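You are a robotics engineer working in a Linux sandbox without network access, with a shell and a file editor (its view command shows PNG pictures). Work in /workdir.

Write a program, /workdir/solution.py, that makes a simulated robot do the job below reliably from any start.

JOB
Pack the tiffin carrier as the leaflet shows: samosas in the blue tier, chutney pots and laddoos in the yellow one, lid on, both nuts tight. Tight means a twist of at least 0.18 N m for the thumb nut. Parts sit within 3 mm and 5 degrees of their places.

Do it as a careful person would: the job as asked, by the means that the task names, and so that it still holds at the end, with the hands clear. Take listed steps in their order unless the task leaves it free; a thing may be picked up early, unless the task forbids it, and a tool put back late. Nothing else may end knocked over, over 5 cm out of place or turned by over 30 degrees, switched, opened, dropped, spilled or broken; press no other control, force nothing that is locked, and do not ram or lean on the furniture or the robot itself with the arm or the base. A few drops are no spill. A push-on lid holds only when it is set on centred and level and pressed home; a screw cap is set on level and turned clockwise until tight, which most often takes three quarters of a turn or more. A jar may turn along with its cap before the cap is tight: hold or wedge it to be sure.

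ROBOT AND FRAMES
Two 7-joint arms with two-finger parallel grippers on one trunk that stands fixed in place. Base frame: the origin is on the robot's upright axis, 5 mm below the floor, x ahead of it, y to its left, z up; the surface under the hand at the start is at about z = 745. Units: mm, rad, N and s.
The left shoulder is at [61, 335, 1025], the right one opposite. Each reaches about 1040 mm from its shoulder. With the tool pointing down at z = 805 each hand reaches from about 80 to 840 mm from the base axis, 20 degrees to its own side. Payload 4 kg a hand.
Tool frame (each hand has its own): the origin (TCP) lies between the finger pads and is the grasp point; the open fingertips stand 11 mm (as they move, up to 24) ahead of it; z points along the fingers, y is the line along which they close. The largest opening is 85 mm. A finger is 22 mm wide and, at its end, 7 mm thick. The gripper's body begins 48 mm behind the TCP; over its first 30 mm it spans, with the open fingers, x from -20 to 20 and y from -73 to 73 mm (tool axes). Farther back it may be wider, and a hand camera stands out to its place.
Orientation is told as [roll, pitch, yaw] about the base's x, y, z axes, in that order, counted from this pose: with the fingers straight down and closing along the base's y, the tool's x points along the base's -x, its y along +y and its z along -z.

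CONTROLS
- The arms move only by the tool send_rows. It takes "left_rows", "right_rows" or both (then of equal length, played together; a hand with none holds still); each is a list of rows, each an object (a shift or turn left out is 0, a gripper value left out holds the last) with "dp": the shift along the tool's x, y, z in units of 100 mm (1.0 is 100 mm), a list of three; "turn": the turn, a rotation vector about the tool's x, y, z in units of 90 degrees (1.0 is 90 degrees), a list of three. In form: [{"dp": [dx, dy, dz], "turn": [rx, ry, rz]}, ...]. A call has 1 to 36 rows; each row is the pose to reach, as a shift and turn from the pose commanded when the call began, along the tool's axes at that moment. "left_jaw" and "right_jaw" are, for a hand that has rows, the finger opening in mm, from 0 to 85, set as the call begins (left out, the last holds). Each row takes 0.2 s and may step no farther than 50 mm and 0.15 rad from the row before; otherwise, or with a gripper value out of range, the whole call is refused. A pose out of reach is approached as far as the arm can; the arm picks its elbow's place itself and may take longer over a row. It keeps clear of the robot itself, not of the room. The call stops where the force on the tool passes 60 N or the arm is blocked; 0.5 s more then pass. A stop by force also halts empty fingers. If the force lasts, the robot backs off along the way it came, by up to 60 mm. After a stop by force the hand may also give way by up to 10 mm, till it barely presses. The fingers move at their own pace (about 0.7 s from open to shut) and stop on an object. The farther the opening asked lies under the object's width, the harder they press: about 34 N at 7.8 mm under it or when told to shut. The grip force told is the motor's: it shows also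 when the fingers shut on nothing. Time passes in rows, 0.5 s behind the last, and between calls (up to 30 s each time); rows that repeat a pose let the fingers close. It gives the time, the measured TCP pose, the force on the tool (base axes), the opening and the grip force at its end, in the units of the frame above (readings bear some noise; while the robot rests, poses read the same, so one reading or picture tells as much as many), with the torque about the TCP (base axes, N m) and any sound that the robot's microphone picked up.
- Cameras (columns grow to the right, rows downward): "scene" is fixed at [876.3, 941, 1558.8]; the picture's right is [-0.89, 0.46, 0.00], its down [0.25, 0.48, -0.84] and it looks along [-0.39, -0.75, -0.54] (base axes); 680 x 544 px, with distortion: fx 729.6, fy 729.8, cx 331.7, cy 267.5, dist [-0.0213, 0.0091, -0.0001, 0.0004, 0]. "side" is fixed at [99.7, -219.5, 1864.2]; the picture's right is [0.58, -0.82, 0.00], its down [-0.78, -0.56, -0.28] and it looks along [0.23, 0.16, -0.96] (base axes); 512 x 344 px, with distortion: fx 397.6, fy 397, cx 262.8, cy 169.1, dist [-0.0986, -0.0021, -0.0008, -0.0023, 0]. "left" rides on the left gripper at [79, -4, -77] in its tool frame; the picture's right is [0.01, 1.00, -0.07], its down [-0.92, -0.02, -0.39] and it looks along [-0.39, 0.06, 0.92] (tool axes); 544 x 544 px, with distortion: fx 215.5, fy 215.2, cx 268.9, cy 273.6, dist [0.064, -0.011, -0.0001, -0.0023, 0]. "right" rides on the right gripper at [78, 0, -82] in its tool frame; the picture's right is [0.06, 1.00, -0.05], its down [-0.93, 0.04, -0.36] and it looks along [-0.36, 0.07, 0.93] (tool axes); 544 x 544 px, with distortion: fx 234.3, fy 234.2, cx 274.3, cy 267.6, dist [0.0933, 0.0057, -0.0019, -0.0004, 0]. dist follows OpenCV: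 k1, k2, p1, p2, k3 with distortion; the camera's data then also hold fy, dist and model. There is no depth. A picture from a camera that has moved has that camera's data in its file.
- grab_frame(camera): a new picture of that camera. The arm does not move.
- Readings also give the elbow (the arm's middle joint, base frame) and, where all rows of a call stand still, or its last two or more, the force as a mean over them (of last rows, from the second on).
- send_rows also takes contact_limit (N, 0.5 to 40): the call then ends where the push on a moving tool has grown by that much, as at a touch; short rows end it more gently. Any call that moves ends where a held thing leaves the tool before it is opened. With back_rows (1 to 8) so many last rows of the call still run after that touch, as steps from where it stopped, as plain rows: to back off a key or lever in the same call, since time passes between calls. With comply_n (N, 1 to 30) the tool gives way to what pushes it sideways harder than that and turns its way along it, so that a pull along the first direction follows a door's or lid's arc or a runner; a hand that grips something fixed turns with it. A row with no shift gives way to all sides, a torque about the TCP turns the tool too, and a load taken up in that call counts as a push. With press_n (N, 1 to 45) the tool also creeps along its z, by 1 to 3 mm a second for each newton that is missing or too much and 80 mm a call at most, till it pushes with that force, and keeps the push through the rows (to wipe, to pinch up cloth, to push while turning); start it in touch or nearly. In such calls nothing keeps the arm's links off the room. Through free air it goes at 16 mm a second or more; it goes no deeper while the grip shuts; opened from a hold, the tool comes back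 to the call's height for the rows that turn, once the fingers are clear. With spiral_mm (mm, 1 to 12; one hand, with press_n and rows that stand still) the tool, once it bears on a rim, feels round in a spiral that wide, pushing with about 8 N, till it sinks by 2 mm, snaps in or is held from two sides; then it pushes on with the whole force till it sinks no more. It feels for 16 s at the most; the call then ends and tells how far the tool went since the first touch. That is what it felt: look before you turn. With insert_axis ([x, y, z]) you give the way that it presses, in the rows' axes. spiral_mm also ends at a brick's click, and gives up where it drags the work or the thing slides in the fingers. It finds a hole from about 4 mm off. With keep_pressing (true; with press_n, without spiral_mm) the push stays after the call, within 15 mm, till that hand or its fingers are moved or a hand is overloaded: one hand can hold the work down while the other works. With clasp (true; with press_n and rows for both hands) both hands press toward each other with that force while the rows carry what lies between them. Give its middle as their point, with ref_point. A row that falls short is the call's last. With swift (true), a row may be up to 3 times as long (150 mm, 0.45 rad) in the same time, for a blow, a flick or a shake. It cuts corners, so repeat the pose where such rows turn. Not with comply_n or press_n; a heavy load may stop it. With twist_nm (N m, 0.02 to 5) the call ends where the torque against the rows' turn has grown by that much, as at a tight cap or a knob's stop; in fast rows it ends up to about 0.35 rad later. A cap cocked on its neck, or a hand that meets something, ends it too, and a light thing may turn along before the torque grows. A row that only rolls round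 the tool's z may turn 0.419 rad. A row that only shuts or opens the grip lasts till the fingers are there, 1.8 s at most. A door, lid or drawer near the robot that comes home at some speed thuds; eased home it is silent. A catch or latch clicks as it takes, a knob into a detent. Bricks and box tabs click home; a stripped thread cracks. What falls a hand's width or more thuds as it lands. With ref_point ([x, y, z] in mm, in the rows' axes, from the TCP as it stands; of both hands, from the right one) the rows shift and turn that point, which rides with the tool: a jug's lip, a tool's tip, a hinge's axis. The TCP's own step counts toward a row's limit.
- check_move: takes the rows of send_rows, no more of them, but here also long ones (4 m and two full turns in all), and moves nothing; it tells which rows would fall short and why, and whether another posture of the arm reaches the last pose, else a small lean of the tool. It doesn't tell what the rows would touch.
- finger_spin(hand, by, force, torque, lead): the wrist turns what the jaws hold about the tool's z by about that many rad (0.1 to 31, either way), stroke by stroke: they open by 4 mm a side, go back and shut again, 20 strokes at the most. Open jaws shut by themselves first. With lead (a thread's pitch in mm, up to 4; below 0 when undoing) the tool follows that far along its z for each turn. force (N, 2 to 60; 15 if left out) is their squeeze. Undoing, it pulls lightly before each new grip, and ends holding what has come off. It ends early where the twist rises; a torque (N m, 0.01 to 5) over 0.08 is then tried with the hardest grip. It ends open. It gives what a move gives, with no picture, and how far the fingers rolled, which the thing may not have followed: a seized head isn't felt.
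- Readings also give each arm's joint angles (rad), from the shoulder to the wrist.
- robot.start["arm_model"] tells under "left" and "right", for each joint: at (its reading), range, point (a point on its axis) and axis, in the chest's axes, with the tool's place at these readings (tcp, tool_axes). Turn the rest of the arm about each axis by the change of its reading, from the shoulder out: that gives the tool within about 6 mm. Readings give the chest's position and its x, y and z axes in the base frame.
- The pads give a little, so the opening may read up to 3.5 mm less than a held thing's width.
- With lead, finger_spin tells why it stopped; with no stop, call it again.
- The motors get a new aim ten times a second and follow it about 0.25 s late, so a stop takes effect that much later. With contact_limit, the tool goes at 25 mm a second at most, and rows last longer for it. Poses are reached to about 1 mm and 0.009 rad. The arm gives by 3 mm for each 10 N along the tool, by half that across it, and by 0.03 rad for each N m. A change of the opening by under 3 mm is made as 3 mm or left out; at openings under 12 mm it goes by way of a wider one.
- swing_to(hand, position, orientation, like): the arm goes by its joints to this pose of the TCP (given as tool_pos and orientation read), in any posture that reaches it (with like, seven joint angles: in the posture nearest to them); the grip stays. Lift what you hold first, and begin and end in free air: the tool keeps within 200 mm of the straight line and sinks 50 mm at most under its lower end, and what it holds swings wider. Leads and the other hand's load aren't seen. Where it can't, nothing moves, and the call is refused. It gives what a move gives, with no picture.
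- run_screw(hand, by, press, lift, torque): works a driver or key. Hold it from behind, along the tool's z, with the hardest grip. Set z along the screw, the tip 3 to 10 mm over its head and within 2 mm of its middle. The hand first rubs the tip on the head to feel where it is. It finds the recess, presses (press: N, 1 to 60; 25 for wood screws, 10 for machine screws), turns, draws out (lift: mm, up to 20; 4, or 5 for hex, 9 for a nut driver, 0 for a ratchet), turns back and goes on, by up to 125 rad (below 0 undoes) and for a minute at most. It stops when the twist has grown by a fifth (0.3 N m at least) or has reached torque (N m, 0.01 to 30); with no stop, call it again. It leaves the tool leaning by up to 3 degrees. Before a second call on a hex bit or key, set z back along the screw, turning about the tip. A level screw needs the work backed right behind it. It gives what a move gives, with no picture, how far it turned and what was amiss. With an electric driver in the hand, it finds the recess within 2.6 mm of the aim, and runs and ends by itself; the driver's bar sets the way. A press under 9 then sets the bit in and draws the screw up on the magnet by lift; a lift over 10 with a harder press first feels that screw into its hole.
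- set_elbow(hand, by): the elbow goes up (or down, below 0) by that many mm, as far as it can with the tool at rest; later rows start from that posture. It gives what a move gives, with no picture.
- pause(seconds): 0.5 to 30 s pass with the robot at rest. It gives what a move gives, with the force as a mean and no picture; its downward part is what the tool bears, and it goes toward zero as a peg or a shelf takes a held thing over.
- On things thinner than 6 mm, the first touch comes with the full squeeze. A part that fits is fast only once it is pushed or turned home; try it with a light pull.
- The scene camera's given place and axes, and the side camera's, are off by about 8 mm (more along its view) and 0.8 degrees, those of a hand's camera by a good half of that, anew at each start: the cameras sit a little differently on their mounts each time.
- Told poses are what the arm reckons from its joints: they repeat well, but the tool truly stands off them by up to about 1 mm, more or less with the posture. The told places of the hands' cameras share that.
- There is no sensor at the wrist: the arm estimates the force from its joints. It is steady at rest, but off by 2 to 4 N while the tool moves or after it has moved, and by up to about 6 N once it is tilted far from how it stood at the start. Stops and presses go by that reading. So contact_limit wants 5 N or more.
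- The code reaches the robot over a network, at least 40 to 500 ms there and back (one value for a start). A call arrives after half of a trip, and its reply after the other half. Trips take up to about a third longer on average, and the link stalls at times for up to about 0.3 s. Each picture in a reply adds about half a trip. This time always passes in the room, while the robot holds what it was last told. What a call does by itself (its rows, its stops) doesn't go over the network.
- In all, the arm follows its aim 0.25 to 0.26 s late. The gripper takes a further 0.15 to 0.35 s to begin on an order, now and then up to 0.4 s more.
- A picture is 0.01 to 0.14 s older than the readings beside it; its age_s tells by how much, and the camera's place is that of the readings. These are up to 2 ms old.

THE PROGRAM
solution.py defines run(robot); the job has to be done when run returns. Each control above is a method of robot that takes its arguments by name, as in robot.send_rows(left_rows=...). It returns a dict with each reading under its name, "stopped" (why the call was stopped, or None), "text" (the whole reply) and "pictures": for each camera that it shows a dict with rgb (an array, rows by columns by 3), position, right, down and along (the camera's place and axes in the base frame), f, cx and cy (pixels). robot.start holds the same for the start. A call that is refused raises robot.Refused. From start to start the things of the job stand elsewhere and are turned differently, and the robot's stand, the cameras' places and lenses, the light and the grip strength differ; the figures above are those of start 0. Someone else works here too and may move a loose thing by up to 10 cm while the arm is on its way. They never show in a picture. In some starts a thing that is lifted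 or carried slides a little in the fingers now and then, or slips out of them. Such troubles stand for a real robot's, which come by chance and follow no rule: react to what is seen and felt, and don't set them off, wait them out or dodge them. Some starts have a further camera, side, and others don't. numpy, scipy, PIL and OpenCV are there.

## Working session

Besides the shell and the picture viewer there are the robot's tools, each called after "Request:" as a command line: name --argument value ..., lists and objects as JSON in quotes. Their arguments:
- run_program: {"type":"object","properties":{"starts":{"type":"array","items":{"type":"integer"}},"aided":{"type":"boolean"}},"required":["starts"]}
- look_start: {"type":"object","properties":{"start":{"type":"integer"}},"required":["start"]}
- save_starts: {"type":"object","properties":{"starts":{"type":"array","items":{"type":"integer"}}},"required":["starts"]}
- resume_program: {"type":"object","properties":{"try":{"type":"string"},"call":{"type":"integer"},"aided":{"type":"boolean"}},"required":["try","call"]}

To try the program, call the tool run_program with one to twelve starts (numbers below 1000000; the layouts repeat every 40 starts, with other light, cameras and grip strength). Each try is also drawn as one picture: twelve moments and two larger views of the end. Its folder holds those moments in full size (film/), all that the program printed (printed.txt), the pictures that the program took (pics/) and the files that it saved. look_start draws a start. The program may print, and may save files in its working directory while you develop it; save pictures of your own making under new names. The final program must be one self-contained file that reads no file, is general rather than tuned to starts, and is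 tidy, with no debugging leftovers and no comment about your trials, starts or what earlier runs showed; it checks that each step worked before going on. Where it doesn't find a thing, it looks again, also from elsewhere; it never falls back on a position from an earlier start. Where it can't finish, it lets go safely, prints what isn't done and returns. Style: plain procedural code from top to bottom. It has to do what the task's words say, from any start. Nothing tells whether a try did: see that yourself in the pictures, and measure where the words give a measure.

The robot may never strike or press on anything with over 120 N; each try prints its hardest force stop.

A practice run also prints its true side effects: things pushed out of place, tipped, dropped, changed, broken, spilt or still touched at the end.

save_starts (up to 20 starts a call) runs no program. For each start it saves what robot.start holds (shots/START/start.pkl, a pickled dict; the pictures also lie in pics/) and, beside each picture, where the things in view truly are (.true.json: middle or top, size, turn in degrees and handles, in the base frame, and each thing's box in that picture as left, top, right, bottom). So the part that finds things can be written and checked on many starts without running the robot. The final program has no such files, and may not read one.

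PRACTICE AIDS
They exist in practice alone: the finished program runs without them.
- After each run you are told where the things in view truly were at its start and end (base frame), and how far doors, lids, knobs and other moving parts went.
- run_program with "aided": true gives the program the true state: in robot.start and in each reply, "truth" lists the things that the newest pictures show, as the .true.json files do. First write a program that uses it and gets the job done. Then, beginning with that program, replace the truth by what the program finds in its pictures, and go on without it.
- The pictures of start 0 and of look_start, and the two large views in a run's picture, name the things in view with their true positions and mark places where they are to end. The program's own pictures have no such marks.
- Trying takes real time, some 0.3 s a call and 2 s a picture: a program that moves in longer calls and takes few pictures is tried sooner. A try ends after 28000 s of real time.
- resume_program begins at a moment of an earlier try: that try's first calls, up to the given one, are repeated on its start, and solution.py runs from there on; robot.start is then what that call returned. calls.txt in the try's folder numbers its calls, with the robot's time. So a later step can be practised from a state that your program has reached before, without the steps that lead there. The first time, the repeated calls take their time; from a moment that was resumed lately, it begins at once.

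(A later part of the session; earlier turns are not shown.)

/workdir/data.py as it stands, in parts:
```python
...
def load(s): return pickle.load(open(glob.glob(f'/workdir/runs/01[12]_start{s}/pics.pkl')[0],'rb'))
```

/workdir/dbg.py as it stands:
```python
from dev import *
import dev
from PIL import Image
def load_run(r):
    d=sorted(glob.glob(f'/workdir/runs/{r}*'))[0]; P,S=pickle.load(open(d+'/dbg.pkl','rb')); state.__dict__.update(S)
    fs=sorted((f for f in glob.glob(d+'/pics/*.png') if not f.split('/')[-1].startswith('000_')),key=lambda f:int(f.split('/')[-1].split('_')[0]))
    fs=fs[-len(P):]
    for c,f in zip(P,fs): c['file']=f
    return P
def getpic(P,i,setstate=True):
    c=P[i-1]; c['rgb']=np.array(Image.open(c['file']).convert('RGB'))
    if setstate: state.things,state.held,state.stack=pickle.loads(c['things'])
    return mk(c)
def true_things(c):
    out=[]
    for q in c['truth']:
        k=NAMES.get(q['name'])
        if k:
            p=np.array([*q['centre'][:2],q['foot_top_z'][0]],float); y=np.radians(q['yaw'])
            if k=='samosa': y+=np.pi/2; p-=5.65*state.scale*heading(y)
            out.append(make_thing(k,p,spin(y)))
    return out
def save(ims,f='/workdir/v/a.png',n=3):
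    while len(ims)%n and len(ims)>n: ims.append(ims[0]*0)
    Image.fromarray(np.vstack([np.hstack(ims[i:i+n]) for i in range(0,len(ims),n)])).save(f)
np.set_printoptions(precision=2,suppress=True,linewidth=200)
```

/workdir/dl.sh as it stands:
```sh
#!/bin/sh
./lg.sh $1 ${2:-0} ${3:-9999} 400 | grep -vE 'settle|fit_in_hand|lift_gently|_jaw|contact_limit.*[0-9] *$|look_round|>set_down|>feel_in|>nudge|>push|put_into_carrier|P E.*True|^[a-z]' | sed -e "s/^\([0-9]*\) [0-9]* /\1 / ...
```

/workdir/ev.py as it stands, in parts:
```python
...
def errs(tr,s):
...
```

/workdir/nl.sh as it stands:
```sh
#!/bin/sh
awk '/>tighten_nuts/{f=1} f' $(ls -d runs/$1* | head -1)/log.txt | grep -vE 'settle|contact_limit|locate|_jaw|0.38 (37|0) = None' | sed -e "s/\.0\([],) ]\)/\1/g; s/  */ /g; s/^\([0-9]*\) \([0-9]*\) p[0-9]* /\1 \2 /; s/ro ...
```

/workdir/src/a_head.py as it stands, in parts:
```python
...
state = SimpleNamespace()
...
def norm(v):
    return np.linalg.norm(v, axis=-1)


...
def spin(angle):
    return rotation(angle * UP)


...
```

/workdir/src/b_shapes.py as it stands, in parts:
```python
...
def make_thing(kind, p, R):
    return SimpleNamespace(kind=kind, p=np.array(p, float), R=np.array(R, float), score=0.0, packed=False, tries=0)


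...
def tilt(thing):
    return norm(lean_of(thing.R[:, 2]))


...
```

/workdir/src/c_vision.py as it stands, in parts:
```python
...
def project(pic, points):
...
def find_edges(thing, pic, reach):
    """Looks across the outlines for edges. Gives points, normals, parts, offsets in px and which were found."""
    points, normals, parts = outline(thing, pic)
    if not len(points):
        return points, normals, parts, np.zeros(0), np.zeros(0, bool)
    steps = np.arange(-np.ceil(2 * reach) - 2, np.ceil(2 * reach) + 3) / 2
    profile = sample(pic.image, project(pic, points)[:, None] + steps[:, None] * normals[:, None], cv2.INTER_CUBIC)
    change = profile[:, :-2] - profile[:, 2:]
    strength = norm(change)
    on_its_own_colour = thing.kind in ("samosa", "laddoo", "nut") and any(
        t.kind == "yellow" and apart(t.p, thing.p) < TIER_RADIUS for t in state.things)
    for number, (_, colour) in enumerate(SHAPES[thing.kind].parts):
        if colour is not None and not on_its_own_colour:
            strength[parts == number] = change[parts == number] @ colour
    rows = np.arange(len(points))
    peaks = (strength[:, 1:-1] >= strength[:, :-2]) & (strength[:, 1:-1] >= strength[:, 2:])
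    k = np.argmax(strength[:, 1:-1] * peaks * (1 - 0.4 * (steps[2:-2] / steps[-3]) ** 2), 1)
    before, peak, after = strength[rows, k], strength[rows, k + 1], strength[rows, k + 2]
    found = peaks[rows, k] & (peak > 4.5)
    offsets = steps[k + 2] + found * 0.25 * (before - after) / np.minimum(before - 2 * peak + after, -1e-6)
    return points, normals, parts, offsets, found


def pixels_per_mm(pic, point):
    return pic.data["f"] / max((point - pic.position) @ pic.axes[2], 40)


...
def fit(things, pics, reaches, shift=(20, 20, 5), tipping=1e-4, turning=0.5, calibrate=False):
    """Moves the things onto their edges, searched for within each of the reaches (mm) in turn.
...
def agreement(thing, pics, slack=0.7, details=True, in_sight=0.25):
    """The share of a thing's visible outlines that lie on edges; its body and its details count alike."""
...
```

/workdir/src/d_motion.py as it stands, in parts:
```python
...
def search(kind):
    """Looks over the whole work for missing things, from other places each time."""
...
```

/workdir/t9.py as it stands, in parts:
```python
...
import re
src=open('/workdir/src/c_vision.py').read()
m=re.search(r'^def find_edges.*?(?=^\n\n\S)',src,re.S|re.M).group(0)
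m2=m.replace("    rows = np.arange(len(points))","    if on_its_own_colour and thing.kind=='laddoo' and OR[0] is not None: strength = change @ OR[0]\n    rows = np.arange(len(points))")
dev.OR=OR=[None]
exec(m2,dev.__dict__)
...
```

View /workdir/v/a.png

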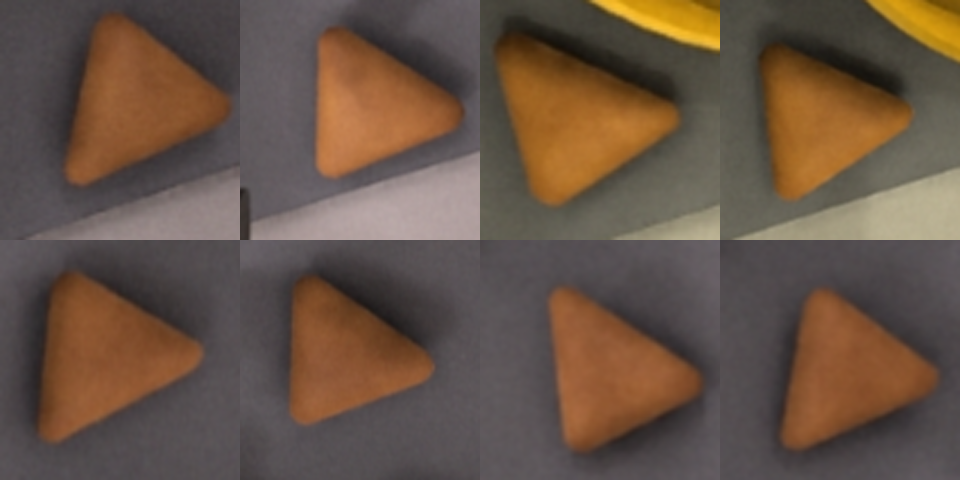

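```bash
cd /workdir && ./nl.sh 044_start44 200 | awk '$1>=845 && $1<=868' | tail -22; awk '$1>=860 && $1<=890' runs/044_start44/log.txt | sed 's/  */ /g' | grep -v "'left_jaw\|locate_carrier" | cut -c1-190
```

```text
845 1367  0.04 0 = TQl l a0.12 T-0.23 F3 w27 0.3
846 1369  0.04 0 = TQr r a1.70 T-0.27 F2 w27 0.3
849 1374  0.04 0 = TQl l a0.02 T-0.47 F3 w27 0.3
850 1377  0.04 0 = TQr r a1.92 T-0.06 F3 w27 0.3
853 1383  0.04 0 = TQl l a0.07 T-0.48 F3 w27 0.3
854 1385  0.04 0 = TQr r a1.73 T-0.58 F4 w26 0.3
854 1385 pull_tight [2] = True 
868 1415 look_at_nuts [2] = False gaps[ 0.9 -4.2] TRUE [493, -135] y-61 nuts[(851, 67), (851, 215)] [[795, 837], [837, 878]]
868 1415 tighten_nuts = False 
868 1415 >pack nut
868 1415 plan nut[ 536.6 -214.3 839. ] y0 t0 s0.60 E[ -0.4 -0.3 -4.6 0. 180. ] [1] = None 
868 1415 plan nut[ 536.6 -214.3 839. ] y0 t0 s0.60 E[ -0.4 -0.3 -4.6 0. 180. ] [8] = way(right c119 nut lean0.40 to board[ 344. -254. 746.1]) 
868 1415 >pick_up nut[ 536.6 -214.3 839. ] y0 t0 s0.60 E[ -0.4 -0.3 -4.6 0. 180. ] way(right c119 nut lean0.40 to board[ 344. -254. 746.1])
863 1404 p167 locate lid[ 491.8 -135.9 837.9] y119.1 t0.0 s0.69P E[-1.2 -0.9 0.5 0.1 0. ] [2] = True 
863 1404 p167 locate nut[449.1 -55.3 844.8] y-44.5 t0.0 s0.92P E[-0.9 -0.3 1.2 0. 0. ] [2] = True 
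863 1404 p167 locate nut[ 536.2 -214.4 839.5] y0.0 t0.0 s0.57P E[ -0.8 -0.4 -4.1 0. 180. ] [2] = True 
868 1415 p169 locate lid[ 492.2 -135.9 837.2] y118.5 t0.0 s0.69P E[-0.8 -0.9 -0.2 -0.5 0. ] [2] = True 
868 1415 p169 locate nut[449.4 -55.4 844.1] y-45.1 t0.0 s0.89P E[-0.6 -0.4 0.5 0. 0. ] [2] = True 
868 1415 p169 locate nut[ 536.6 -214.3 839. ] y0.0 t0.0 s0.60 E[ -0.4 -0.3 -4.6 0. 180. ] [2] = True 
868 1415 p169 look_at_nuts [2] = False gaps[ 0.9 -4.2] TRUE [493.0, -135.0] y-61.0 nuts[(851.0, 67.0), (851.0, 215.0)] [[795.0, 837.0], [837.0, 878.0]]
868 1415 p169 tighten_nuts = False 
868 1415 p169 >pack nut
868 1415 p169 plan nut[ 536.6 -214.3 839. ] y0.0 t0.0 s0.60 E[ -0.4 -0.3 -4.6 0. 180. ] [1] = None 
868 1415 p169 plan nut[ 536.6 -214.3 839. ] y0.0 t0.0 s0.60 E[ -0.4 -0.3 -4.6 0. 180. ] [8] = way(right c119 nut lean0.40 to board[ 344. -254. 746.1]) 
868 1415 p169 >pick_up nut[ 536.6 -214.3 839. ] y0.0 t0.0 s0.60 E[ -0.4 -0.3 -4.6 0. 180. ] way(right c119 nut lean0.40 to board[ 344. -254. 746.1])
872 1420 p171 locate nut[ 536.6 -214.3 839. ] y0.0 t0.0 s0.60 E[ -0.4 -0.3 -4.6 0. 180. ] [2] = False 
872 1420 p171 locate nut[ 536. -214.5 840.6] y-3.2 t25.2 s0.65 E[ 1. 1.9 -3.8 0. 180. ] [1] = True 
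872 1420 p171 pick_up = False 
872 1420 p171 plan nut[ 536. -214.5 840.6] y-3.2 t25.2 s0.65 E[ 1. 1.9 -3.8 0. 180. ] [8] = way(right c98 nut lean0.51 to board[ 376. -238. 746.1]) 
872 1420 p171 >pick_up nut[ 536. -214.5 840.6] y-3.2 t25.2 s0.65 E[ 1. 1.9 -3.8 0. 180. ] way(right c98 nut lean0.51 to board[ 376. -238. 746.1])
876 1428 p173 locate nut[ 537.1 -214.5 839.6] y-0.4 t0.0 s0.56 E[ 0.1 -0.5 -4. 0. 180. ] [2] = True 
876 1428 p173 pick_up = False 
876 1428 p173 plan nut[ 537.1 -214.5 839.6] y-0.4 t0.0 s0.56 E[ 0.1 -0.5 -4. 0. 180. ] [1] = way(right c294 nut lean0.00 to frame[ 536. -215.4 849.7]) 
876 1428 p173 >pick_up nut[ 537.1 -214.5 839.6] y-0.4 t0.0 s0.56 E[ 0.1 -0.5 -4. 0. 180. ] way(right c294 nut lean0.00 to frame[ 536. -215.4 849.7])
879 1433 p174 . r {'right_jaw': 39.1} [536.6, -215.6, 922.0] F [-1.2, 0.9, -0.1] T 0.04 w 40.2 0.1 
880 1436 p175 locate nut[ 536.6 -214.4 838.9] y-0.4 t0.0 s0.63 E[ -0.4 -0.4 -4.7 0. 180. ] [2] = True 
882 1438 p175 . r {'contact_limit': 6} [535.8, -214.3, 865.9] F [-0.4, 0.7, 0.7] T 0.17 w 40.2 0.1 
884 1445 p175 pick_up = True 
884 1445 p175 >put_into_carrier way(right c294 nut lean0.00 to frame[ 536. -215.4 849.7])
885 1445 p175 . r {} [457.3, -206.8, 922.1] F [-0.7, 1.2, 1.4] T 0.04 w 28.9 1.5 stopped in row 6 (right hand): the held thing left the tool; the commanded pose is now the measured one
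889 1450 p177 . r {'right_jaw': 39.1} [416.2, -130.4, 921.9] F [-1.6, 1.0, 0.4] T 0.08 w 39.4 0.1 
```

```bash
cd /workdir && python3 - <<'E'
import pickle,glob,json
seen={}
for d in sorted(glob.glob('runs/0[234]*')):
    try: P,S=pickle.load(open(d+'/dbg.pkl','rb'))
    except Exception: continue
    if not P or P[0].get('call',9)>3: continue
    s=int(d.split('start')[1].split('_')[0])
    for c in P[:18]:
        if c.get('call',99)>40: break
        for q in c['truth']:
            seen.setdefault(s,set())
            if q.get('tilt',0)>5 and 'leaflet' not in q['name']: seen[s].add((q['name'],round(q['tilt']/10)*10))
print(len(seen),{k:v for k,v in seen.items() if v})
E
cat > t8.py <<'E'
from dbg import *
P=load_run('044_start44')
ims=[]
for i in range(140,170):
    qs=[q for q in P[i-1]['truth'] if q['name']=='thumb nut' and q['centre'][1]<-150]
    if not qs or i not in (142,143,144,146,148,149,150,151,152,153,160,161,162,163,168,169): continue
    q=qs[0]; pic=getpic(P,i); print(i,q['centre'],q['tilt'],q['size'])
    c=project(pic,np.array(q['centre'],float)); w=int(24*pixels_per_mm(pic,np.array(q['centre'],float)))*2
    ims.append(cv2.resize(cv2.getRectSubPix(pic.data['rgb'],(w,w),tuple(map(float,c))),(150,150),interpolation=cv2.INTER_CUBIC))
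save(ims,n=8)
E
python3 t8.py
```

```text
26 {10: {('chutney pot', 10)}, 13: {('chutney pot', 10)}, 2: {('laddoo', 140)}, 5: {('laddoo', 10)}, 42: {('laddoo', 100)}, 17: {('chutney pot', 20)}, 3: {('samosa', 30)}, 50: {('chutney pot', 20)}, 53: {('chutney pot', 10)}, 90: {('chutney pot', 10)}}
142 [375.0, -277.0, 753.0] 0 [27.0, 27.0, 15.0]
143 [375.0, -277.0, 753.0] 0 [27.0, 27.0, 15.0]
144 [375.0, -277.0, 753.0] 0 [27.0, 27.0, 15.0]
146 [340.0, -317.0, 753.0] 180 [27.0, 27.0, 15.0]
148 [340.0, -317.0, 753.0] 180 [27.0, 27.0, 15.0]
149 [340.0, -317.0, 753.0] 180 [27.0, 27.0, 15.0]
150 [340.0, -317.0, 753.0] 180 [27.0, 27.0, 15.0]
152 [521.0, -208.0, 905.0] 180 [27.0, 27.0, 15.0]
153 [524.0, -306.0, 753.0] 180 [27.0, 27.0, 15.0]
160 [496.0, -212.0, 905.0] 180 [27.0, 27.0, 15.0]
161 [423.0, -161.0, 905.0] 180 [27.0, 27.0, 15.0]
162 [539.0, -214.0, 857.0] 180 [27.0, 27.0, 15.0]
163 [539.0, -214.0, 857.0] 180 [27.0, 27.0, 15.0]
168 [537.0, -214.0, 851.0] 180 [27.0, 27.0, 15.0]
169 [537.0, -214.0, 851.0] 180 [27.0, 27.0, 15.0]
```

View /workdir/v/a.png

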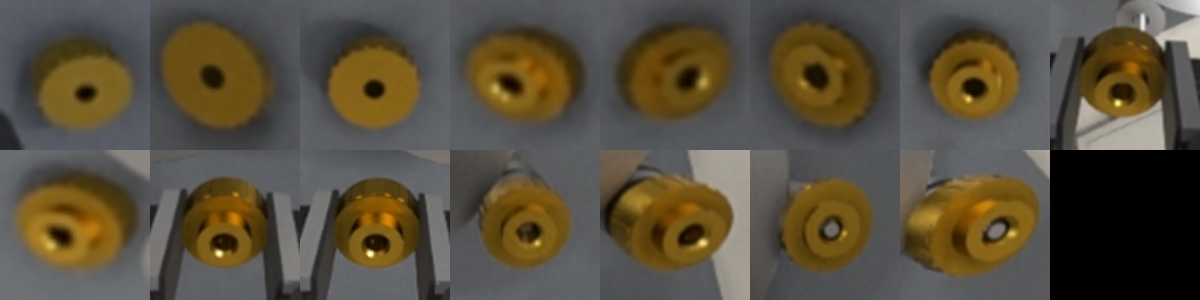

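```bash
cd /workdir && for f in runs/034_* runs/043_* runs/044_*; do grep -HE "thud|left the tool|fit_in_hand.* s0\.[0-4]" $f/log.txt | sed 's/runs\///; s/\/log.txt//; s/  */ /g; s/F \[[^]]*\] T [-0-9.]*//; s/; the commanded.*//; s/stopped in row [0-9]* ([a-z]* hand): the held thing//' | cut -c1-170; done
```

```text
034_start42:183 349 p42 . l {'left_jaw': 33.3} [522.6, -55.1, 792.4]  w 33.1 0.4  left the tool
034_start42:334 610 p69 . r {'right_jaw': 43.7} [354.7, 59.1, 771.0]  w 45.2 0.0  left the tool
034_start42:558 1069 p152 fit_in_hand right [1] = True samosa[353.9 64.4 768. ] y18.4 t11.4 s0.01 E[-2. -2.2 26.2 -3.6 0. ] in[ 4.3 5.6 29. ]
043_start1:1064 1271 p133 fit_in_hand right [1] = True nut[491.6 86.3 800.6] y45.1 t0.2 s0.27 E[-0.4 0.3 -1.1 0. 0. ] in[-1.3 -0. 30.1]
043_start3:370 520 p83 fit_in_hand right [1] = True yellow[435.8 -21.5 897.8] y87.4 t1.5 s0.27 E[ 0.3 -0.5 6.2 0.4 0. ] in[ 0.4 -0.8 29.3]
043_start3:812 1186 p151 . r {} [591.9, 30.7, 812.9]  w 21.2 0.1  left the tool
044_start44:393 574 p76 . r {} [511.2, -445.9, 921.5]  w 0.0 42.5 heard: thud  left the tool
044_start44:724 1065 p144 . r {} [374.9, -277.1, 920.6]  w 20.3 0.0 heard: thud  left the tool
044_start44:753 1115 p152 . r {'right_jaw': 36.1} [541.5, -213.5, 880.6]  w 35.9 0.0 heard: thud
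044_start44:885 1445 p175 . r {} [457.3, -206.8, 922.1]  w 28.9 1.5  left the tool
044_start44:909 1490 p185 fit_in_hand right [1] = True nut[ 478.9 -216.7 885.2] y-0.6 t1.0 s0.47 E[ -1.2 0.2 -1.4 0. 162. ] in[ 3.3 0.2 27.5]
044_start44:979 1637 p207 . l {} [449.2, -64.0, 921.5]  w 26.5 1.3  left the tool
044_start44:999 1672 p214 . r {} [507.5, 8.0, 920.3]  w 20.7 0.1  left the tool
044_start44:1074 1809 p246 . r {} [913.0, -338.9, 906.4]  w 40.6 0.1 stops so far: 2, the hardest at 80 N  left the tool
044_start51:73 148 p29 . r {} [546.7, -474.3, 813.7]  w 0.0 26.3  left the tool
044_start51:333 515 p73 fit_in_hand right [1] = True samosa[ 506.1 -104.1 894.7] y-47.7 t0.3 s0.29 E[-0.2 -0.6 -0.8 -0.7 0. ] in[-0. -5.6 29.4]
044_start51:334 515 p73 . r {'right_jaw': 58.0} [500.5, -105.4, 924.2]  w 57.6 0.1 heard: thud
044_start55:638 881 p128 fit_in_hand right [2] = True nut[ 575.8 -144.7 902.2] y-0.0 t0.1 s0.31 E[-3.2 -0.7 0.4 0. 0. ] in[ 2.7 -0.1 26.7]
044_start58:82 168 p28 . r {} [524.1, -162.6, 928.3]  w 0.0 51.6  left the tool
044_start58:123 254 p42 . r {} [354.4, -424.0, 815.7]  w 0.0 40.0  left the tool
044_start58:562 929 p116 fit_in_hand left [1] = True pot[ 556.6 -128.4 827.7] y-14.2 t0.2 s0.48 E[-0.4 0.5 -1. 0. 0. ] in[ 0.3 -0.5 40.4]
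044_start81:299 483 p58 . r {'right_jaw': 36.8} [616.5, -66.9, 806.7]  w 45.1 1.3  left the tool
044_start81:825 1261 p146 . r {} [496.4, 137.9, 829.7]  w 21.1 0.1  left the tool
044_start90:1610 2269 p304 fit_in_hand right [1] = True nut[ 590.6 -215.5 796.2] y-44.6 t0.1 s0.38 E[ 0.6 -0.5 -0.4 0. 0. ] in[-1.9 0.2 27.5]
```

```bash
cd /workdir && sh() { awk -v a=$2 -v b=$3 '$1+0>=a && $1+0<=b' runs/$1/log.txt | sed 's/  */ /g; s/; the commanded.*//; s/^\([0-9]*\) [0-9]* /\1 /' | grep -v "locate_carrier\|>p\|>set" | cut -c1-180; echo; }; sh 044_start81 262 310; sh 044_start81 815 827;  sh 043_start3 803 813; sh 044_start44 746 754
```

```text
299 p58 . r {'right_jaw': 36.8} [616.5, -66.9, 806.7] F [0.6, 1.2, 0.4] T -0.12 w 45.1 1.3 stopped in row 5 (right hand): the held thing left the tool

816 p144 look_round right [ 595.6 -124.6 859. ] = [3] 
816 p144 locate nut[ 595.6 -124.6 755.8] y-45.0 t0.2 s0.95 E[ 0.7 -0.7 -103.9 0. 0. ] [3] = False 
816 p144 locate nut[ 595.6 -124.6 780.8] y-45.0 t0.2 s0.95 E[ 0.7 -0.7 -78.9 0. 0. ] [3] = False 
816 p144 locate nut[ 595.6 -124.6 805.8] y-45.0 t0.2 s0.95 E[ 0.7 -0.7 -53.9 0. 0. ] [3] = False 
816 p144 locate nut[ 595.6 -124.6 830.8] y-45.0 t0.2 s0.95 E[ 0.7 -0.7 -28.9 0. 0. ] [3] = False 
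816 p144 locate nut[ 595.7 -123.9 858.9] y-45.0 t0.0 s0.90 E[ 0.7 0.1 -0.8 0. 0. ] [3] = True 
816 p144 inspect right = True [ 0. -0.5 0.6]P REL aim[-0.7 0.7 -0.7] fall[ 0.7 -0.1 0.1]
816 p144 plan nut[751.4 -81.3 755.8] y0.0 t0.0 s0.68 E[ 0.4 -0.3 0.1 0. 0. ] [1] = None 
816 p144 plan nut[751.4 -81.3 755.8] y0.0 t0.0 s0.68 E[ 0.4 -0.3 0.1 0. 0. ] [8] = way(right c35 nut lean0.20 to board[500. 141. 755.8]) 
820 p146 locate nut[751.5 -81.3 756.4] y0.0 t0.0 s0.93 E[ 0.5 -0.3 0.7 0. 0. ] [2] = True 
822 p146 . r {'contact_limit': 6} [747.0, -81.3, 784.5] F [3.1, 1.9, 3.1] T -0.15 w 39.1 0.1 
824 p146 pick_up = True 
825 p146 . r {} [496.4, 137.9, 829.7] F [1.5, 0.0, 3.0] T -0.31 w 21.1 0.1 stopped in row 22 (right hand): the held thing left the tool

804 p149 locate lid[ 519.8 -113.8 844.1] y86.1 t0.0 s0.80P E[-0.2 -0.8 -1.9 0.1 0. ] [2] = True 
804 p149 locate nut[525.3 -25.2 856.9] y-0.4 t0.0 s0.92 E[-0.7 -0.2 -1.9 0. 0. ] [2] = True 
804 p149 inspect right = True [0.6 0. 1.1]P REL aim[-0.7 -0.4 -0.7] fall[ 0.3 -0.1 -0.4]
804 p149 plan nut[591.8 31.2 756.5] y0.2 t0.0 s0.97 E[-0.2 0.2 -0.3 0. 0. ] [1] = way(right c19 nut lean0.00 to frame[ 514.4 -202.2 855.8]) 
808 p151 locate nut[591.3 30.5 754.7] y0.2 t0.0 s0.94 E[-0.7 -0.5 -2.1 0. 0. ] [2] = True 
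810 p151 . r {'contact_limit': 6} [591.6, 30.9, 782.7] F [-0.7, 0.2, 1.4] T -0.03 w 38.8 0.1 
812 p151 . r {} [591.9, 30.7, 812.9] F [0.5, 0.1, -1.9] T 0.0 w 21.2 0.1 stopped in row 5 (right hand): the held thing left the tool

746 p152 >feel_in way(right c10 nut lean0.00 to frame[ 540.8 -213.9 849.4]) [ 541.1 -213.9 877.4] 8.24137010570603
750 p152 settle right [ 541.1 -213.9 889.7] 0.0 = None e[ 0.2 0.3 -0.6] [-1.6 1.2 2.2]
751 p152 . r {'contact_limit': 5} [541.1, -213.7, 881.1] F [0.0, 2.1, -0.3] T 0.19 w 26.9 25.5 
752 p152 . r {'contact_limit': 6} [541.5, -213.5, 880.6] F [-1.5, 1.9, 0.7] T 0.18 w 26.9 25.4 stopped in row 5 (right hand): the force on the tool changed by as much as was asked
752 p152 feel_in = True 
753 p152 . r {'right_jaw': 36.1} [541.5, -213.5, 880.6] F [-1.3, 1.8, 0.3] T 0.18 w 35.9 0.0 heard: thud
754 p152 put_into_carrier = True 
```

```bash
cd /workdir && sh() { awk -v a=$2 -v b=$3 '$1+0>=a && $1+0<=b' runs/$1/log.txt | sed 's/  */ /g; s/; the commanded.*//; s/^\([0-9]*\) [0-9]* /\1 /' | grep -v "locate_carrier\|>p\|>set" | cut -c1-260; echo; }; sh 044_start81 215 330 | grep -E "nudge|inspect"; sed -n 290,302p runs/044_start81/calls.txt | cut -c1-100; grep -h "nudge = " runs/04[34]*/log.txt | sed 's/ 0\./ ./g' | cut -c1-200
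```

```text
221 p57 inspect right = True [ 1.6 -1.5 -0.6]- [-0.7 -0.7 -0.7]P REL aim[ 0.2 -0.2 -7.4] fall[ 0.8 -0. 8.2]
221 p57 plan_nudge samosa[622. -64.8 768.1] y-161.7 t0.0 s0.90 E[ 1.4 0.4 -0.1 0.3 0. ] = 
221 p57 >nudge samosa[622. -64.8 768.1] y-161.7 t0.0 s0.90 E[ 1.4 0.4 -0.1 0.3 0. ] 
313 p60 inspect right = True [-0.1 -0.5 -0.6]P [-0.9 -0.5 -0.8]P
313 p60 nudge = True 0.1 0.1 0.1 0.0 0.1 0.1 0.1 0.1 0.1 0.1 0.1 0.2 0.5
290 473.0 s send_rows
291 474.0 s send_rows
292 475.8 s send_rows
293 477.5 s send_rows
294 478.5 s send_rows
295 479.5 s send_rows
296 480.6 s send_rows
297 481.6 s send_rows
298 483.4 s send_rows
299 485.6 s send_rows
300 487.0 s send_rows
301 488.0 s send_rows
302 489.0 s send_rows
302 412 p70   nudge = True 1.4
781 914 p78   nudge = True .0 .1 .1 .1 .1 .4 .2 .1 .1 .2 .2 .3 .4 .3 .4
594 737 p69   nudge = True .1 .1 .1 .1 .1 .1 .1 .1 .1 .1 .1 .1 .0 .1 .1 .5
781 936 p81   nudge = True .1 .1 .3 .1 .1 .3
259 354 p51   nudge = True .1 .0 .1 .1 .3 .0 .0 1.0
512 645 p81   nudge = True .0 .1 .1 .1 .1 .0 .1 .4 .1 .1 .1 .4
333 497 p62   nudge = True .1 .1 .0 .1 .1 .0 .1 .1 .1 .1 .1 .1 .1 .1 .1 .1 1.9
399 509 p65   nudge = True .0 .1 .1 .1 .1 .5
265 468 p47   nudge = True .1 .1 .1 .0 .1 .1 .1 .0 .1 .3 .6
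461 752 p59   nudge = False .1 .1 .1 .1 .1 .1 .1 .1 .1 .1 .1 .0 .2 .0 .1 .0 .6
531 856 p62   nudge = True .1 .1 .1 .1 .1 .2 .1 .1 .6
757 1192 p81   nudge = True .0 .1 .0 .1 .1 .0 .1 .1 .3 .1 .1 .3 .3 .1 .5
376 642 p74   nudge = True .0 .0 .1 .0 .1 .0 .1 .4 .1 .1 .4 .2 .3 .8
313 504 p60   nudge = True .1 .1 .1 .0 .1 .1 .1 .1 .1 .1 .1 .2 .5
267 401 p51   nudge = True .1 .0 .1 .1 .1 .3 .1 .0 .1 .1 .1 1.4
```

```bash
cd /workdir && ls runs/034_start42 | grep -v state_; cat runs/034_start42/printed.txt | head -5; ls x; python3 - <<'E'
import pickle
P,S=pickle.load(open('/workdir/runs/034_start42/dbg.pkl','rb'))
for i in (41,44): print([q for q in P[i-1]['truth'] if 'samosa' in q['name']][:2])
P,S=pickle.load(open('/workdir/runs/044_start81/dbg.pkl','rb'))
for i in (58,60): print([q for q in P[i-1]['truth'] if 'samosa' in q['name'] and q['centre'][0]>600 and q['centre'][1]<-50])
E
```

```text
calls.txt
dbg.pkl
film
film.png
log.txt
pics
printed.txt
solution.py
Not done: the samosas in the blue tier; the yellow tier on the blue one; the chutney pots in the yellow tier; the laddoos in the yellow tier; the lid on; the nuts on their rods; both nuts tight
cpu 43 {'set_down': 1, 'settle': 6, 'nudge!': 1, 'locate!': 8, 'pick_up!': 23, 'close_gently!': 1, 'search': 6, 'look_round': 1, 'unwind': 1, 'pack!': 1}
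drop.py
drops.txt
j1.py
j2.py
lad1.py
nut1.py
nut2.py
nut3.py
nut4.py
nut5.py
nut6.py
nutlib.py
res.py
resume.py
show3.py
soft.py
soft2.py
soft3.py
soft4.py
soft5.py
vib1.py
[{'name': 'samosa', 'centre': [415.0, 59.0, 752.0], 'size': [50.0, 45.0, 21.0], 'yaw': 168.0, 'tilt': 0, 'foot_top_z': [741.0, 762.0]}, {'name': 'samosa', 'centre': [523.0, -55.0, 763.0], 'size': [50.0, 45.0, 21.0], 'yaw': -82.0, 'tilt': 0, 'foot_top_z': [753.0, 774.0]}]
[{'name': 'samosa', 'centre': [415.0, 59.0, 752.0], 'size': [50.0, 45.0, 21.0], 'yaw': 168.0, 'tilt': 0, 'foot_top_z': [741.0, 762.0]}, {'name': 'samosa', 'centre': [524.0, -59.0, 763.0], 'size': [50.0, 45.0, 21.0], 'yaw': -84.0, 'tilt': 0, 'foot_top_z': [753.0, 774.0]}]
[{'name': 'samosa', 'centre': [615.0, -67.0, 779.0], 'size': [52.0, 47.0, 22.0], 'yaw': 108.0, 'tilt': 0, 'foot_top_z': [768.0, 790.0]}]
[{'name': 'samosa', 'centre': [615.0, -65.0, 779.0], 'size': [52.0, 47.0, 22.0], 'yaw': 108.0, 'tilt': 0, 'foot_top_z': [768.0, 790.0]}]
```

```bash
cd /workdir && cat > t11.py <<'E'
import sys; sys.argv=sys.argv[:1]
from ev import *
import re
D={}; F={}
for d in sorted(glob.glob('runs/034_*')+glob.glob('runs/04[3-9]_*')):
    P,S=pickle.load(open(d+'/dbg.pkl','rb'))
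    if not S['tight']: continue
    L=open(d+'/log.txt').read()
    cy=int(re.findall(r'(\d+) \d+ p\d+ >pack yellow',L)[-1]); cl=int(re.findall(r'(\d+) \d+ p\d+ >pack lid',L)[-1]); ct=int(re.findall(r'(\d+) \d+ p\d+ >tighten',L)[0])
    def upto(c):
        o={}
        for p in P:
            if p['call']<=c+6: o.update(errs(p['truth'],S['scale']))
        return o
    a,b,c,e=upto(cy),upto(cl),upto(ct),upto(1e9)
    for k in e:
        first=(a if k[0]=='s' else b)[k]
        D.setdefault(k[0]+' placed->tighten',[]).append(c[k]-first); D.setdefault(k[0]+' tighten',[]).append(e[k]-c[k]); D.setdefault(k[0]+' placed',[]).append(first); D.setdefault(k[0]+' final',[]).append(e[k])
for k,v in sorted(D.items()): v=np.array(v); print('%-20s'%k,len(v),'mean',np.array2string(v.mean(0)[:3],precision=2),'sd',np.array2string(v.std(0)[:3],precision=2),'max %.1f %.0f'%(np.hypot(v[:,0],v[:,1]).max(),abs(v[:,2]).max()))
E
python3 t11.py
```

```text
c final              48 mean [0.31 0.22 0.  ] sd [0.57 0.7  0.  ] max 1.9 0
c placed             48 mean [0.26 0.02 0.  ] sd [0.57 0.72 0.  ] max 1.9 0
c placed->tighten    48 mean [0.04 0.03 0.  ] sd [0.51 0.63 0.  ] max 2.2 0
c tighten            48 mean [0.   0.17 0.  ] sd [0.6  0.74 0.  ] max 2.2 0
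l final              48 mean [-0.23  0.11  0.  ] sd [0.73 0.76 0.  ] max 1.9 0
l placed             48 mean [-0.15 -0.01  0.  ] sd [0.73 0.69 0.  ] max 2.6 0
l placed->tighten    48 mean [ 0.08 -0.14  0.  ] sd [0.63 0.64 0.  ] max 2.2 0
l tighten            48 mean [-0.17  0.26  0.  ] sd [0.72 0.79 0.  ] max 2.5 0
s final              96 mean [-0.13  0.04  0.24] sd [0.99 1.07 1.4 ] max 2.6 3
s placed             96 mean [-0.31 -0.02  0.2 ] sd [0.93 1.04 1.4 ] max 3.1 3
s placed->tighten    96 mean [ 0.06 -0.06  0.01] sd [0.62 0.67 0.47] max 2.1 1
s tighten            96 mean [0.12 0.12 0.03] sd [0.56 0.67 0.59] max 1.9 1
```

```bash
cd /workdir && for f in runs/04[34]_*; do grep -B3 ">nudge" $f/log.txt | grep -o "\[[^]]*\]-" | tr '\n' ' '; done; echo; cat x/soft4.py | head -60
```

```text
[ 0.8 -1.7 -0.5]- [ 2.  -3.9 -0.8]- [ 0.5 -2.2 -0.8]- [ 0.2  1.9 -0.7]- [-1.9  0.2 -0. ]- [-1.9  0.   0.5]- [ 0.9  2.2 -0.3]- [ 1.7  2.6 -0.2]- [ 0.5 -2.3 -0.3]- [ 0.6  1.8 -0.6]- [ 1.4  0.7 -1. ]- [-1.5  0.1 -0.5]- [ 0.3 -1.8  0.1]- [ 1.6 -1.5 -0.6]- [-2.1 -0.1  0.3]- 


OUT=[]
def close_on(hand, grip):
    o=[]; held=0; kicks=0; name={'pot':'chutney pot'}.get(grip.name,grip.name)
    def z():
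        tr=state.robot.grab_frame(camera=hand)['truth']; p=measured(hand)[0]
        return min((q for q in tr if q['name']==name),key=lambda q:apart(np.array(q['centre']),p))['centre'][2]
    z0=z()
    for d in np.arange(-0.6,2.0,0.15):
        r=[]; lift=None
        for rep in range(2 if held<2 else 6):
            send(hand,[state.aim[hand]]*2,grip.width-d+3.4); s=send(hand,[state.aim[hand]]*5,grip.width-d); f=[squeeze(hand)]
            for k in range(3 if held<2 else 1): s=send(hand,[state.aim[hand]]) or s; f.append(squeeze(hand))
            r.append((grip.width-opening(hand),f,bool(s))); kicks+=bool(s) or max(f)>12
            if kicks: break
        if not kicks and held<2 and np.mean(f[1:])>0.18:
            move_by(hand,8*UP,step=8); state.robot.pause(seconds=15); lift=z()-z0; held+=lift>=7; move_by(hand,-min(lift,8)*UP,step=2)
            set_jaw(hand,grip.width+4); move_by(hand,-(8-min(lift,8))*UP)
        o.append((d,r,lift))
        if kicks: break
    OUT.append((grip.name,hand[0],o)); pickle.dump((state.F,state.scale,OUT),open('out.pkl','wb'))
    set_jaw(hand,grip.take)
def do_job():
    state.F=[]; state.setbacks=0
    for h in HANDS: set_jaw(h,0); set_jaw(h,0); state.F.append(squeeze(h))
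    first_look()
    for kind,n in (('samosa',2),('laddoo',1),('pot',1)):
        for t in sorted([t for t in state.things if t.kind==kind],key=lambda t:tilt(t)+abs(t.p[2]-state.board)/100)[:n]:
            m=len(OUT)
            for k in range(3):
                w=plan(t,free_spots(t)) if len(OUT)==m else None
                if w: pick_up(t,w)
def clear_hands(): pass
def open_steps(): return []
```

```bash
cd /workdir && tail -n 40 x/resume.py x/res.py x/drop.py x/drops.txt; awk '$1+0>=724 && $1+0<=738' runs/044_start44/log.txt | sed 's/  */ /g' | cut -c1-150 | tail -12
```

```text
==> x/resume.py <==

def resume(robot):
    import glob,pickle
    best=None
    for f in sorted(glob.glob('/workdir/runs/*/state_*.pkl')+glob.glob('/workdir/runs/*/dbg.pkl'),reverse=True)[:400]:
        try: s=pickle.load(open(f,'rb'))
        except Exception: continue
        s=s[1] if isinstance(s,tuple) else s
        if isinstance(s,dict) and 'reading' in s and all(norm(np.subtract(s['reading'][h+'_tool_pos'],robot.start[h+'_tool_pos']))<1.5 for h in HANDS) and abs(s['reading']['clock']-robot.start['clock'])<3:
            best=s; break
    state.__dict__.update(best); state.robot=robot; state.reading=robot.start
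    state.aim = {hand: measured(hand) for hand in HANDS}

==> x/res.py <==

def resume(robot,f):
    import pickle
    s=pickle.load(open('/workdir/runs/'+f,'rb')); s=s[1] if isinstance(s,tuple) else s
    state.__dict__.update(s); state.robot=robot; state.reading=robot.start
    state.aim = {hand: measured(hand) for hand in HANDS}

==> x/drop.py <==
def _which(robot):
    for f in _gl.glob('/workdir/shots/*/start.pkl'):
        s=_pk.load(open(f,'rb'))
        if norm(np.array(s['left_tool_pos'])-robot.start['left_tool_pos'])<1.5 and norm(np.array(s['right_tool_pos'])-robot.start['right_tool_pos'])<1.5: return int(f.split('/')[-2])
_play0=play
def play(paths,jaw=None,**o):
    t=state.held
    if t is not None and _D.get('armed') and _DROP.get(t.kind) and not o:
        (hand,poses),=paths.items(); mode=_DROP[t.kind][0]; c=the('frame').p
        if len(poses)>3:
            _D['n']+=1; k=None
            last=2 if t.kind in LARGE else 3
            if mode=='view' and _D['n']==last-1: k=len(poses)-1-_D['rng'].integers(0,2)
            if mode=='high' and _D['n']==last: k=max(i for i,q in enumerate(poses) if q[0][2]>poses[0][0][2]-1)-_D['rng'].integers(1,3)
            if mode=='low' and _D['n']==last+1: k=1
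            if k is not None:
                k=max(k,1); _DROP[t.kind].pop(0); w=opening(hand); _D['armed']=False
                _play0({hand:poses[:k]},jaw)
                _play0({hand:[poses[k-1]]*2+poses[k:k+1]*2},w+14)
                _log('DROP',t.kind,mode,measured(hand)[0]-c)
                _play0({hand:[poses[k]]*4},w if t.kind in DELICATE else 0)
                return None if k+1>=len(poses) else _play0({hand:poses[k+1:]})
    return _play0(paths,jaw,**o)
_put0=put_into_carrier
def put_into_carrier(way):
    _D.update(armed=True,n=0)
    try: return _put0(way)
    finally: _D['armed']=False
_run0=run
def run(robot):
    global do_job
    s=_which(robot); plan_=eval(open('/workdir/x/drops.txt').read()).get(s); _T['tlimit']=1500
    print('start',s,plan_)
    if plan_:
        _D['rng']=np.random.default_rng(s); _T['tlimit']=plan_.pop('t',1100)
        for k in list(LEAFLET):
            if k not in plan_: LEAFLET.pop(k)
        _DROP.update({k:v.split() for k,v in plan_.items()})
        globals()['tighten_nuts']=lambda:True
    _run0(robot)

==> x/drops.txt <==
{0:dict(blue='low high view',yellow='low high view'),
 4:dict(blue='',yellow='high view',lid='low high view',nut='high low'),
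 5:dict(blue='high',yellow='',lid='view high low',nut='view high'),
 1:dict(blue='',samosa='high high low high view'),
 7:dict(blue='',samosa='low high high high'),
 8:dict(blue='',yellow='',pot='high low',laddoo='high high low'),
 11:dict(blue='',yellow='',pot='view high',laddoo='high view high')}
724 1065 p144 . r {} [374.9, -277.1, 920.6] F [-1.2, 0.4, -0.9] T 0.09 w 20.3 0.0 heard: thud stopped in row 5 (right hand): the held thing left the t
724 1066 p144 SHORT right [ 568.4 -163.5 921.6] [ 374.9 -277.1 920.6] [-0.5 -2.8 1.8] [-0.787, 0.548, -1.34, 2.066, 0.634, 1.035, 1.292] True 1.30
727 1068 p145 . r {'right_jaw': 39.1} [495.3, -212.6, 921.2] F [-1.6, 0.7, 0.1] T 0.11 w 39.8 0.0 
733 1078 p148 look_round right [ 495.6 -212.7 894.1] = [3] 
733 1078 p148 locate nut[ 339.8 -317.6 739.9] y0.0 t0.0 s0.60 E[ -0.2 -0.6 -5.7 0. 180. ] [3] = True 
733 1078 p148 put_into_carrier = False 
733 1078 p148 plan nut[ 339.8 -317.6 739.9] y0.0 t0.0 s0.60 E[ -0.2 -0.6 -5.7 0. 180. ] [1] = way(right c10 nut lean0.00 to frame[ 538.5 -214.5 849.5]
733 1078 p148 >pick_up nut[ 339.8 -317.6 739.9] y0.0 t0.0 s0.60 E[ -0.2 -0.6 -5.7 0. 180. ] way(right c10 nut lean0.00 to frame[ 538.5 -214.5 849.5])
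737 1088 p150 locate nut[ 340.3 -317.2 741.3] y0.0 t0.0 s0.67 E[ 0.3 -0.2 -4.3 0. 180. ] [2] = True 
```

```bash
cd /workdir && cat > t8.py <<'E'
from dbg import *
ims=[]
for r,i in (('044_start51',73),('044_start58',116),('044_start51',71)):
    P=load_run(r); pic=getpic(P,i)
    ims.append(pic.data['rgb'][130:400,140:410])
save(ims)
E
python3 t8.py; grep -h "fit_in_hand.*\(samosa\|laddoo\|pot\)" runs/04[34]*/log.txt | grep -o " s0\.[0-9]" | sort | uniq -c
```

```text
      1  s0.2
      1  s0.4
      7  s0.5
     17  s0.6
     73  s0.7
    218  s0.8
    481  s0.9
```

View /workdir/v/a.png

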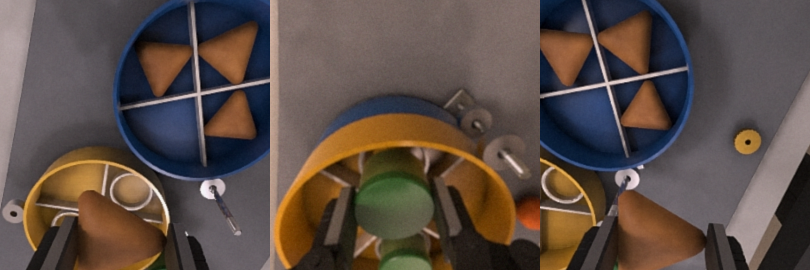

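```bash
cd /workdir && cat > t12.py <<'E'
from dbg import *
import re,os
src=open('/workdir/src/c_vision.py').read()
m=re.search(r'^def find_edges.*?(?=^\n\n\S)',src,re.S|re.M).group(0)
m2=m.replace("    rows = np.arange(len(points))","    if OR[0]==1: strength = norm(change)\n    if OR[0]==2: strength = np.abs(strength)\n    rows = np.arange(len(points))")
dev.OR=OR=[0]
exec(m2,dev.__dict__)
pos=[];neg=[]
def scores(t,pic):
    o=[]
    for k in (0,1,2):
        OR[0]=k; u=make_thing(t.kind,t.p,t.R); fit([u],[pic],(2.5,1.5,1,1),shift=(1,1,0.1),turning=0.02); o.append(agreement(u,[pic],0.8))
    OR[0]=0
    return o
for d in sorted(glob.glob('/workdir/runs/044_*')):
    P=load_run(d.split('/')[-1]+'/../'+d.split('/')[-1])
    for l in open(d+'/log.txt'):
        m=re.match(r'\d+ \d+ p(\d+) +fit_in_hand \w+ \[1\] = \w+ (samosa|laddoo|pot)\[(.*?)\] y(\S+)',l)
        if not m: continue
        i=int(m[1]); pic=getpic(P,i); t=make_thing(m[2],np.array(m[3].split(),float),spin(np.radians(float(m[4]))))
        if tilt(state.held)>0.1: continue
        pos.append(scores(t,pic))
        p,R=P[i-1]['tool']
        for j in range(i+1,i+3):
            pic2=getpic(P,j)
            if state.held is None:
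                p2,R2=P[j-1]['tool']; neg.append(scores(make_thing(t.kind,p2+R2@((t.p-p)@R),R2@R.T@t.R),pic2))
pos=np.array(pos);neg=np.array(neg)
print(len(pos),np.sort(pos,0)[:6].T,np.sort(pos[:,:2].max(1))[:6]); print(len(neg),np.sort(neg,0)[-6:].T)
E
python3 t12.py
```

```text
383 [[0.3  0.48 0.51 0.54 0.56 0.57]
 [0.65 0.65 0.68 0.68 0.69 0.7 ]
 [0.5  0.54 0.56 0.56 0.57 0.65]] [0.65 0.65 0.68 0.68 0.69 0.7 ]
404 [[0.22 0.23 0.23 0.25 0.26 0.33]
 [0.61 0.61 0.64 0.65 0.66 0.68]
 [0.32 0.33 0.38 0.38 0.4  0.41]]
```

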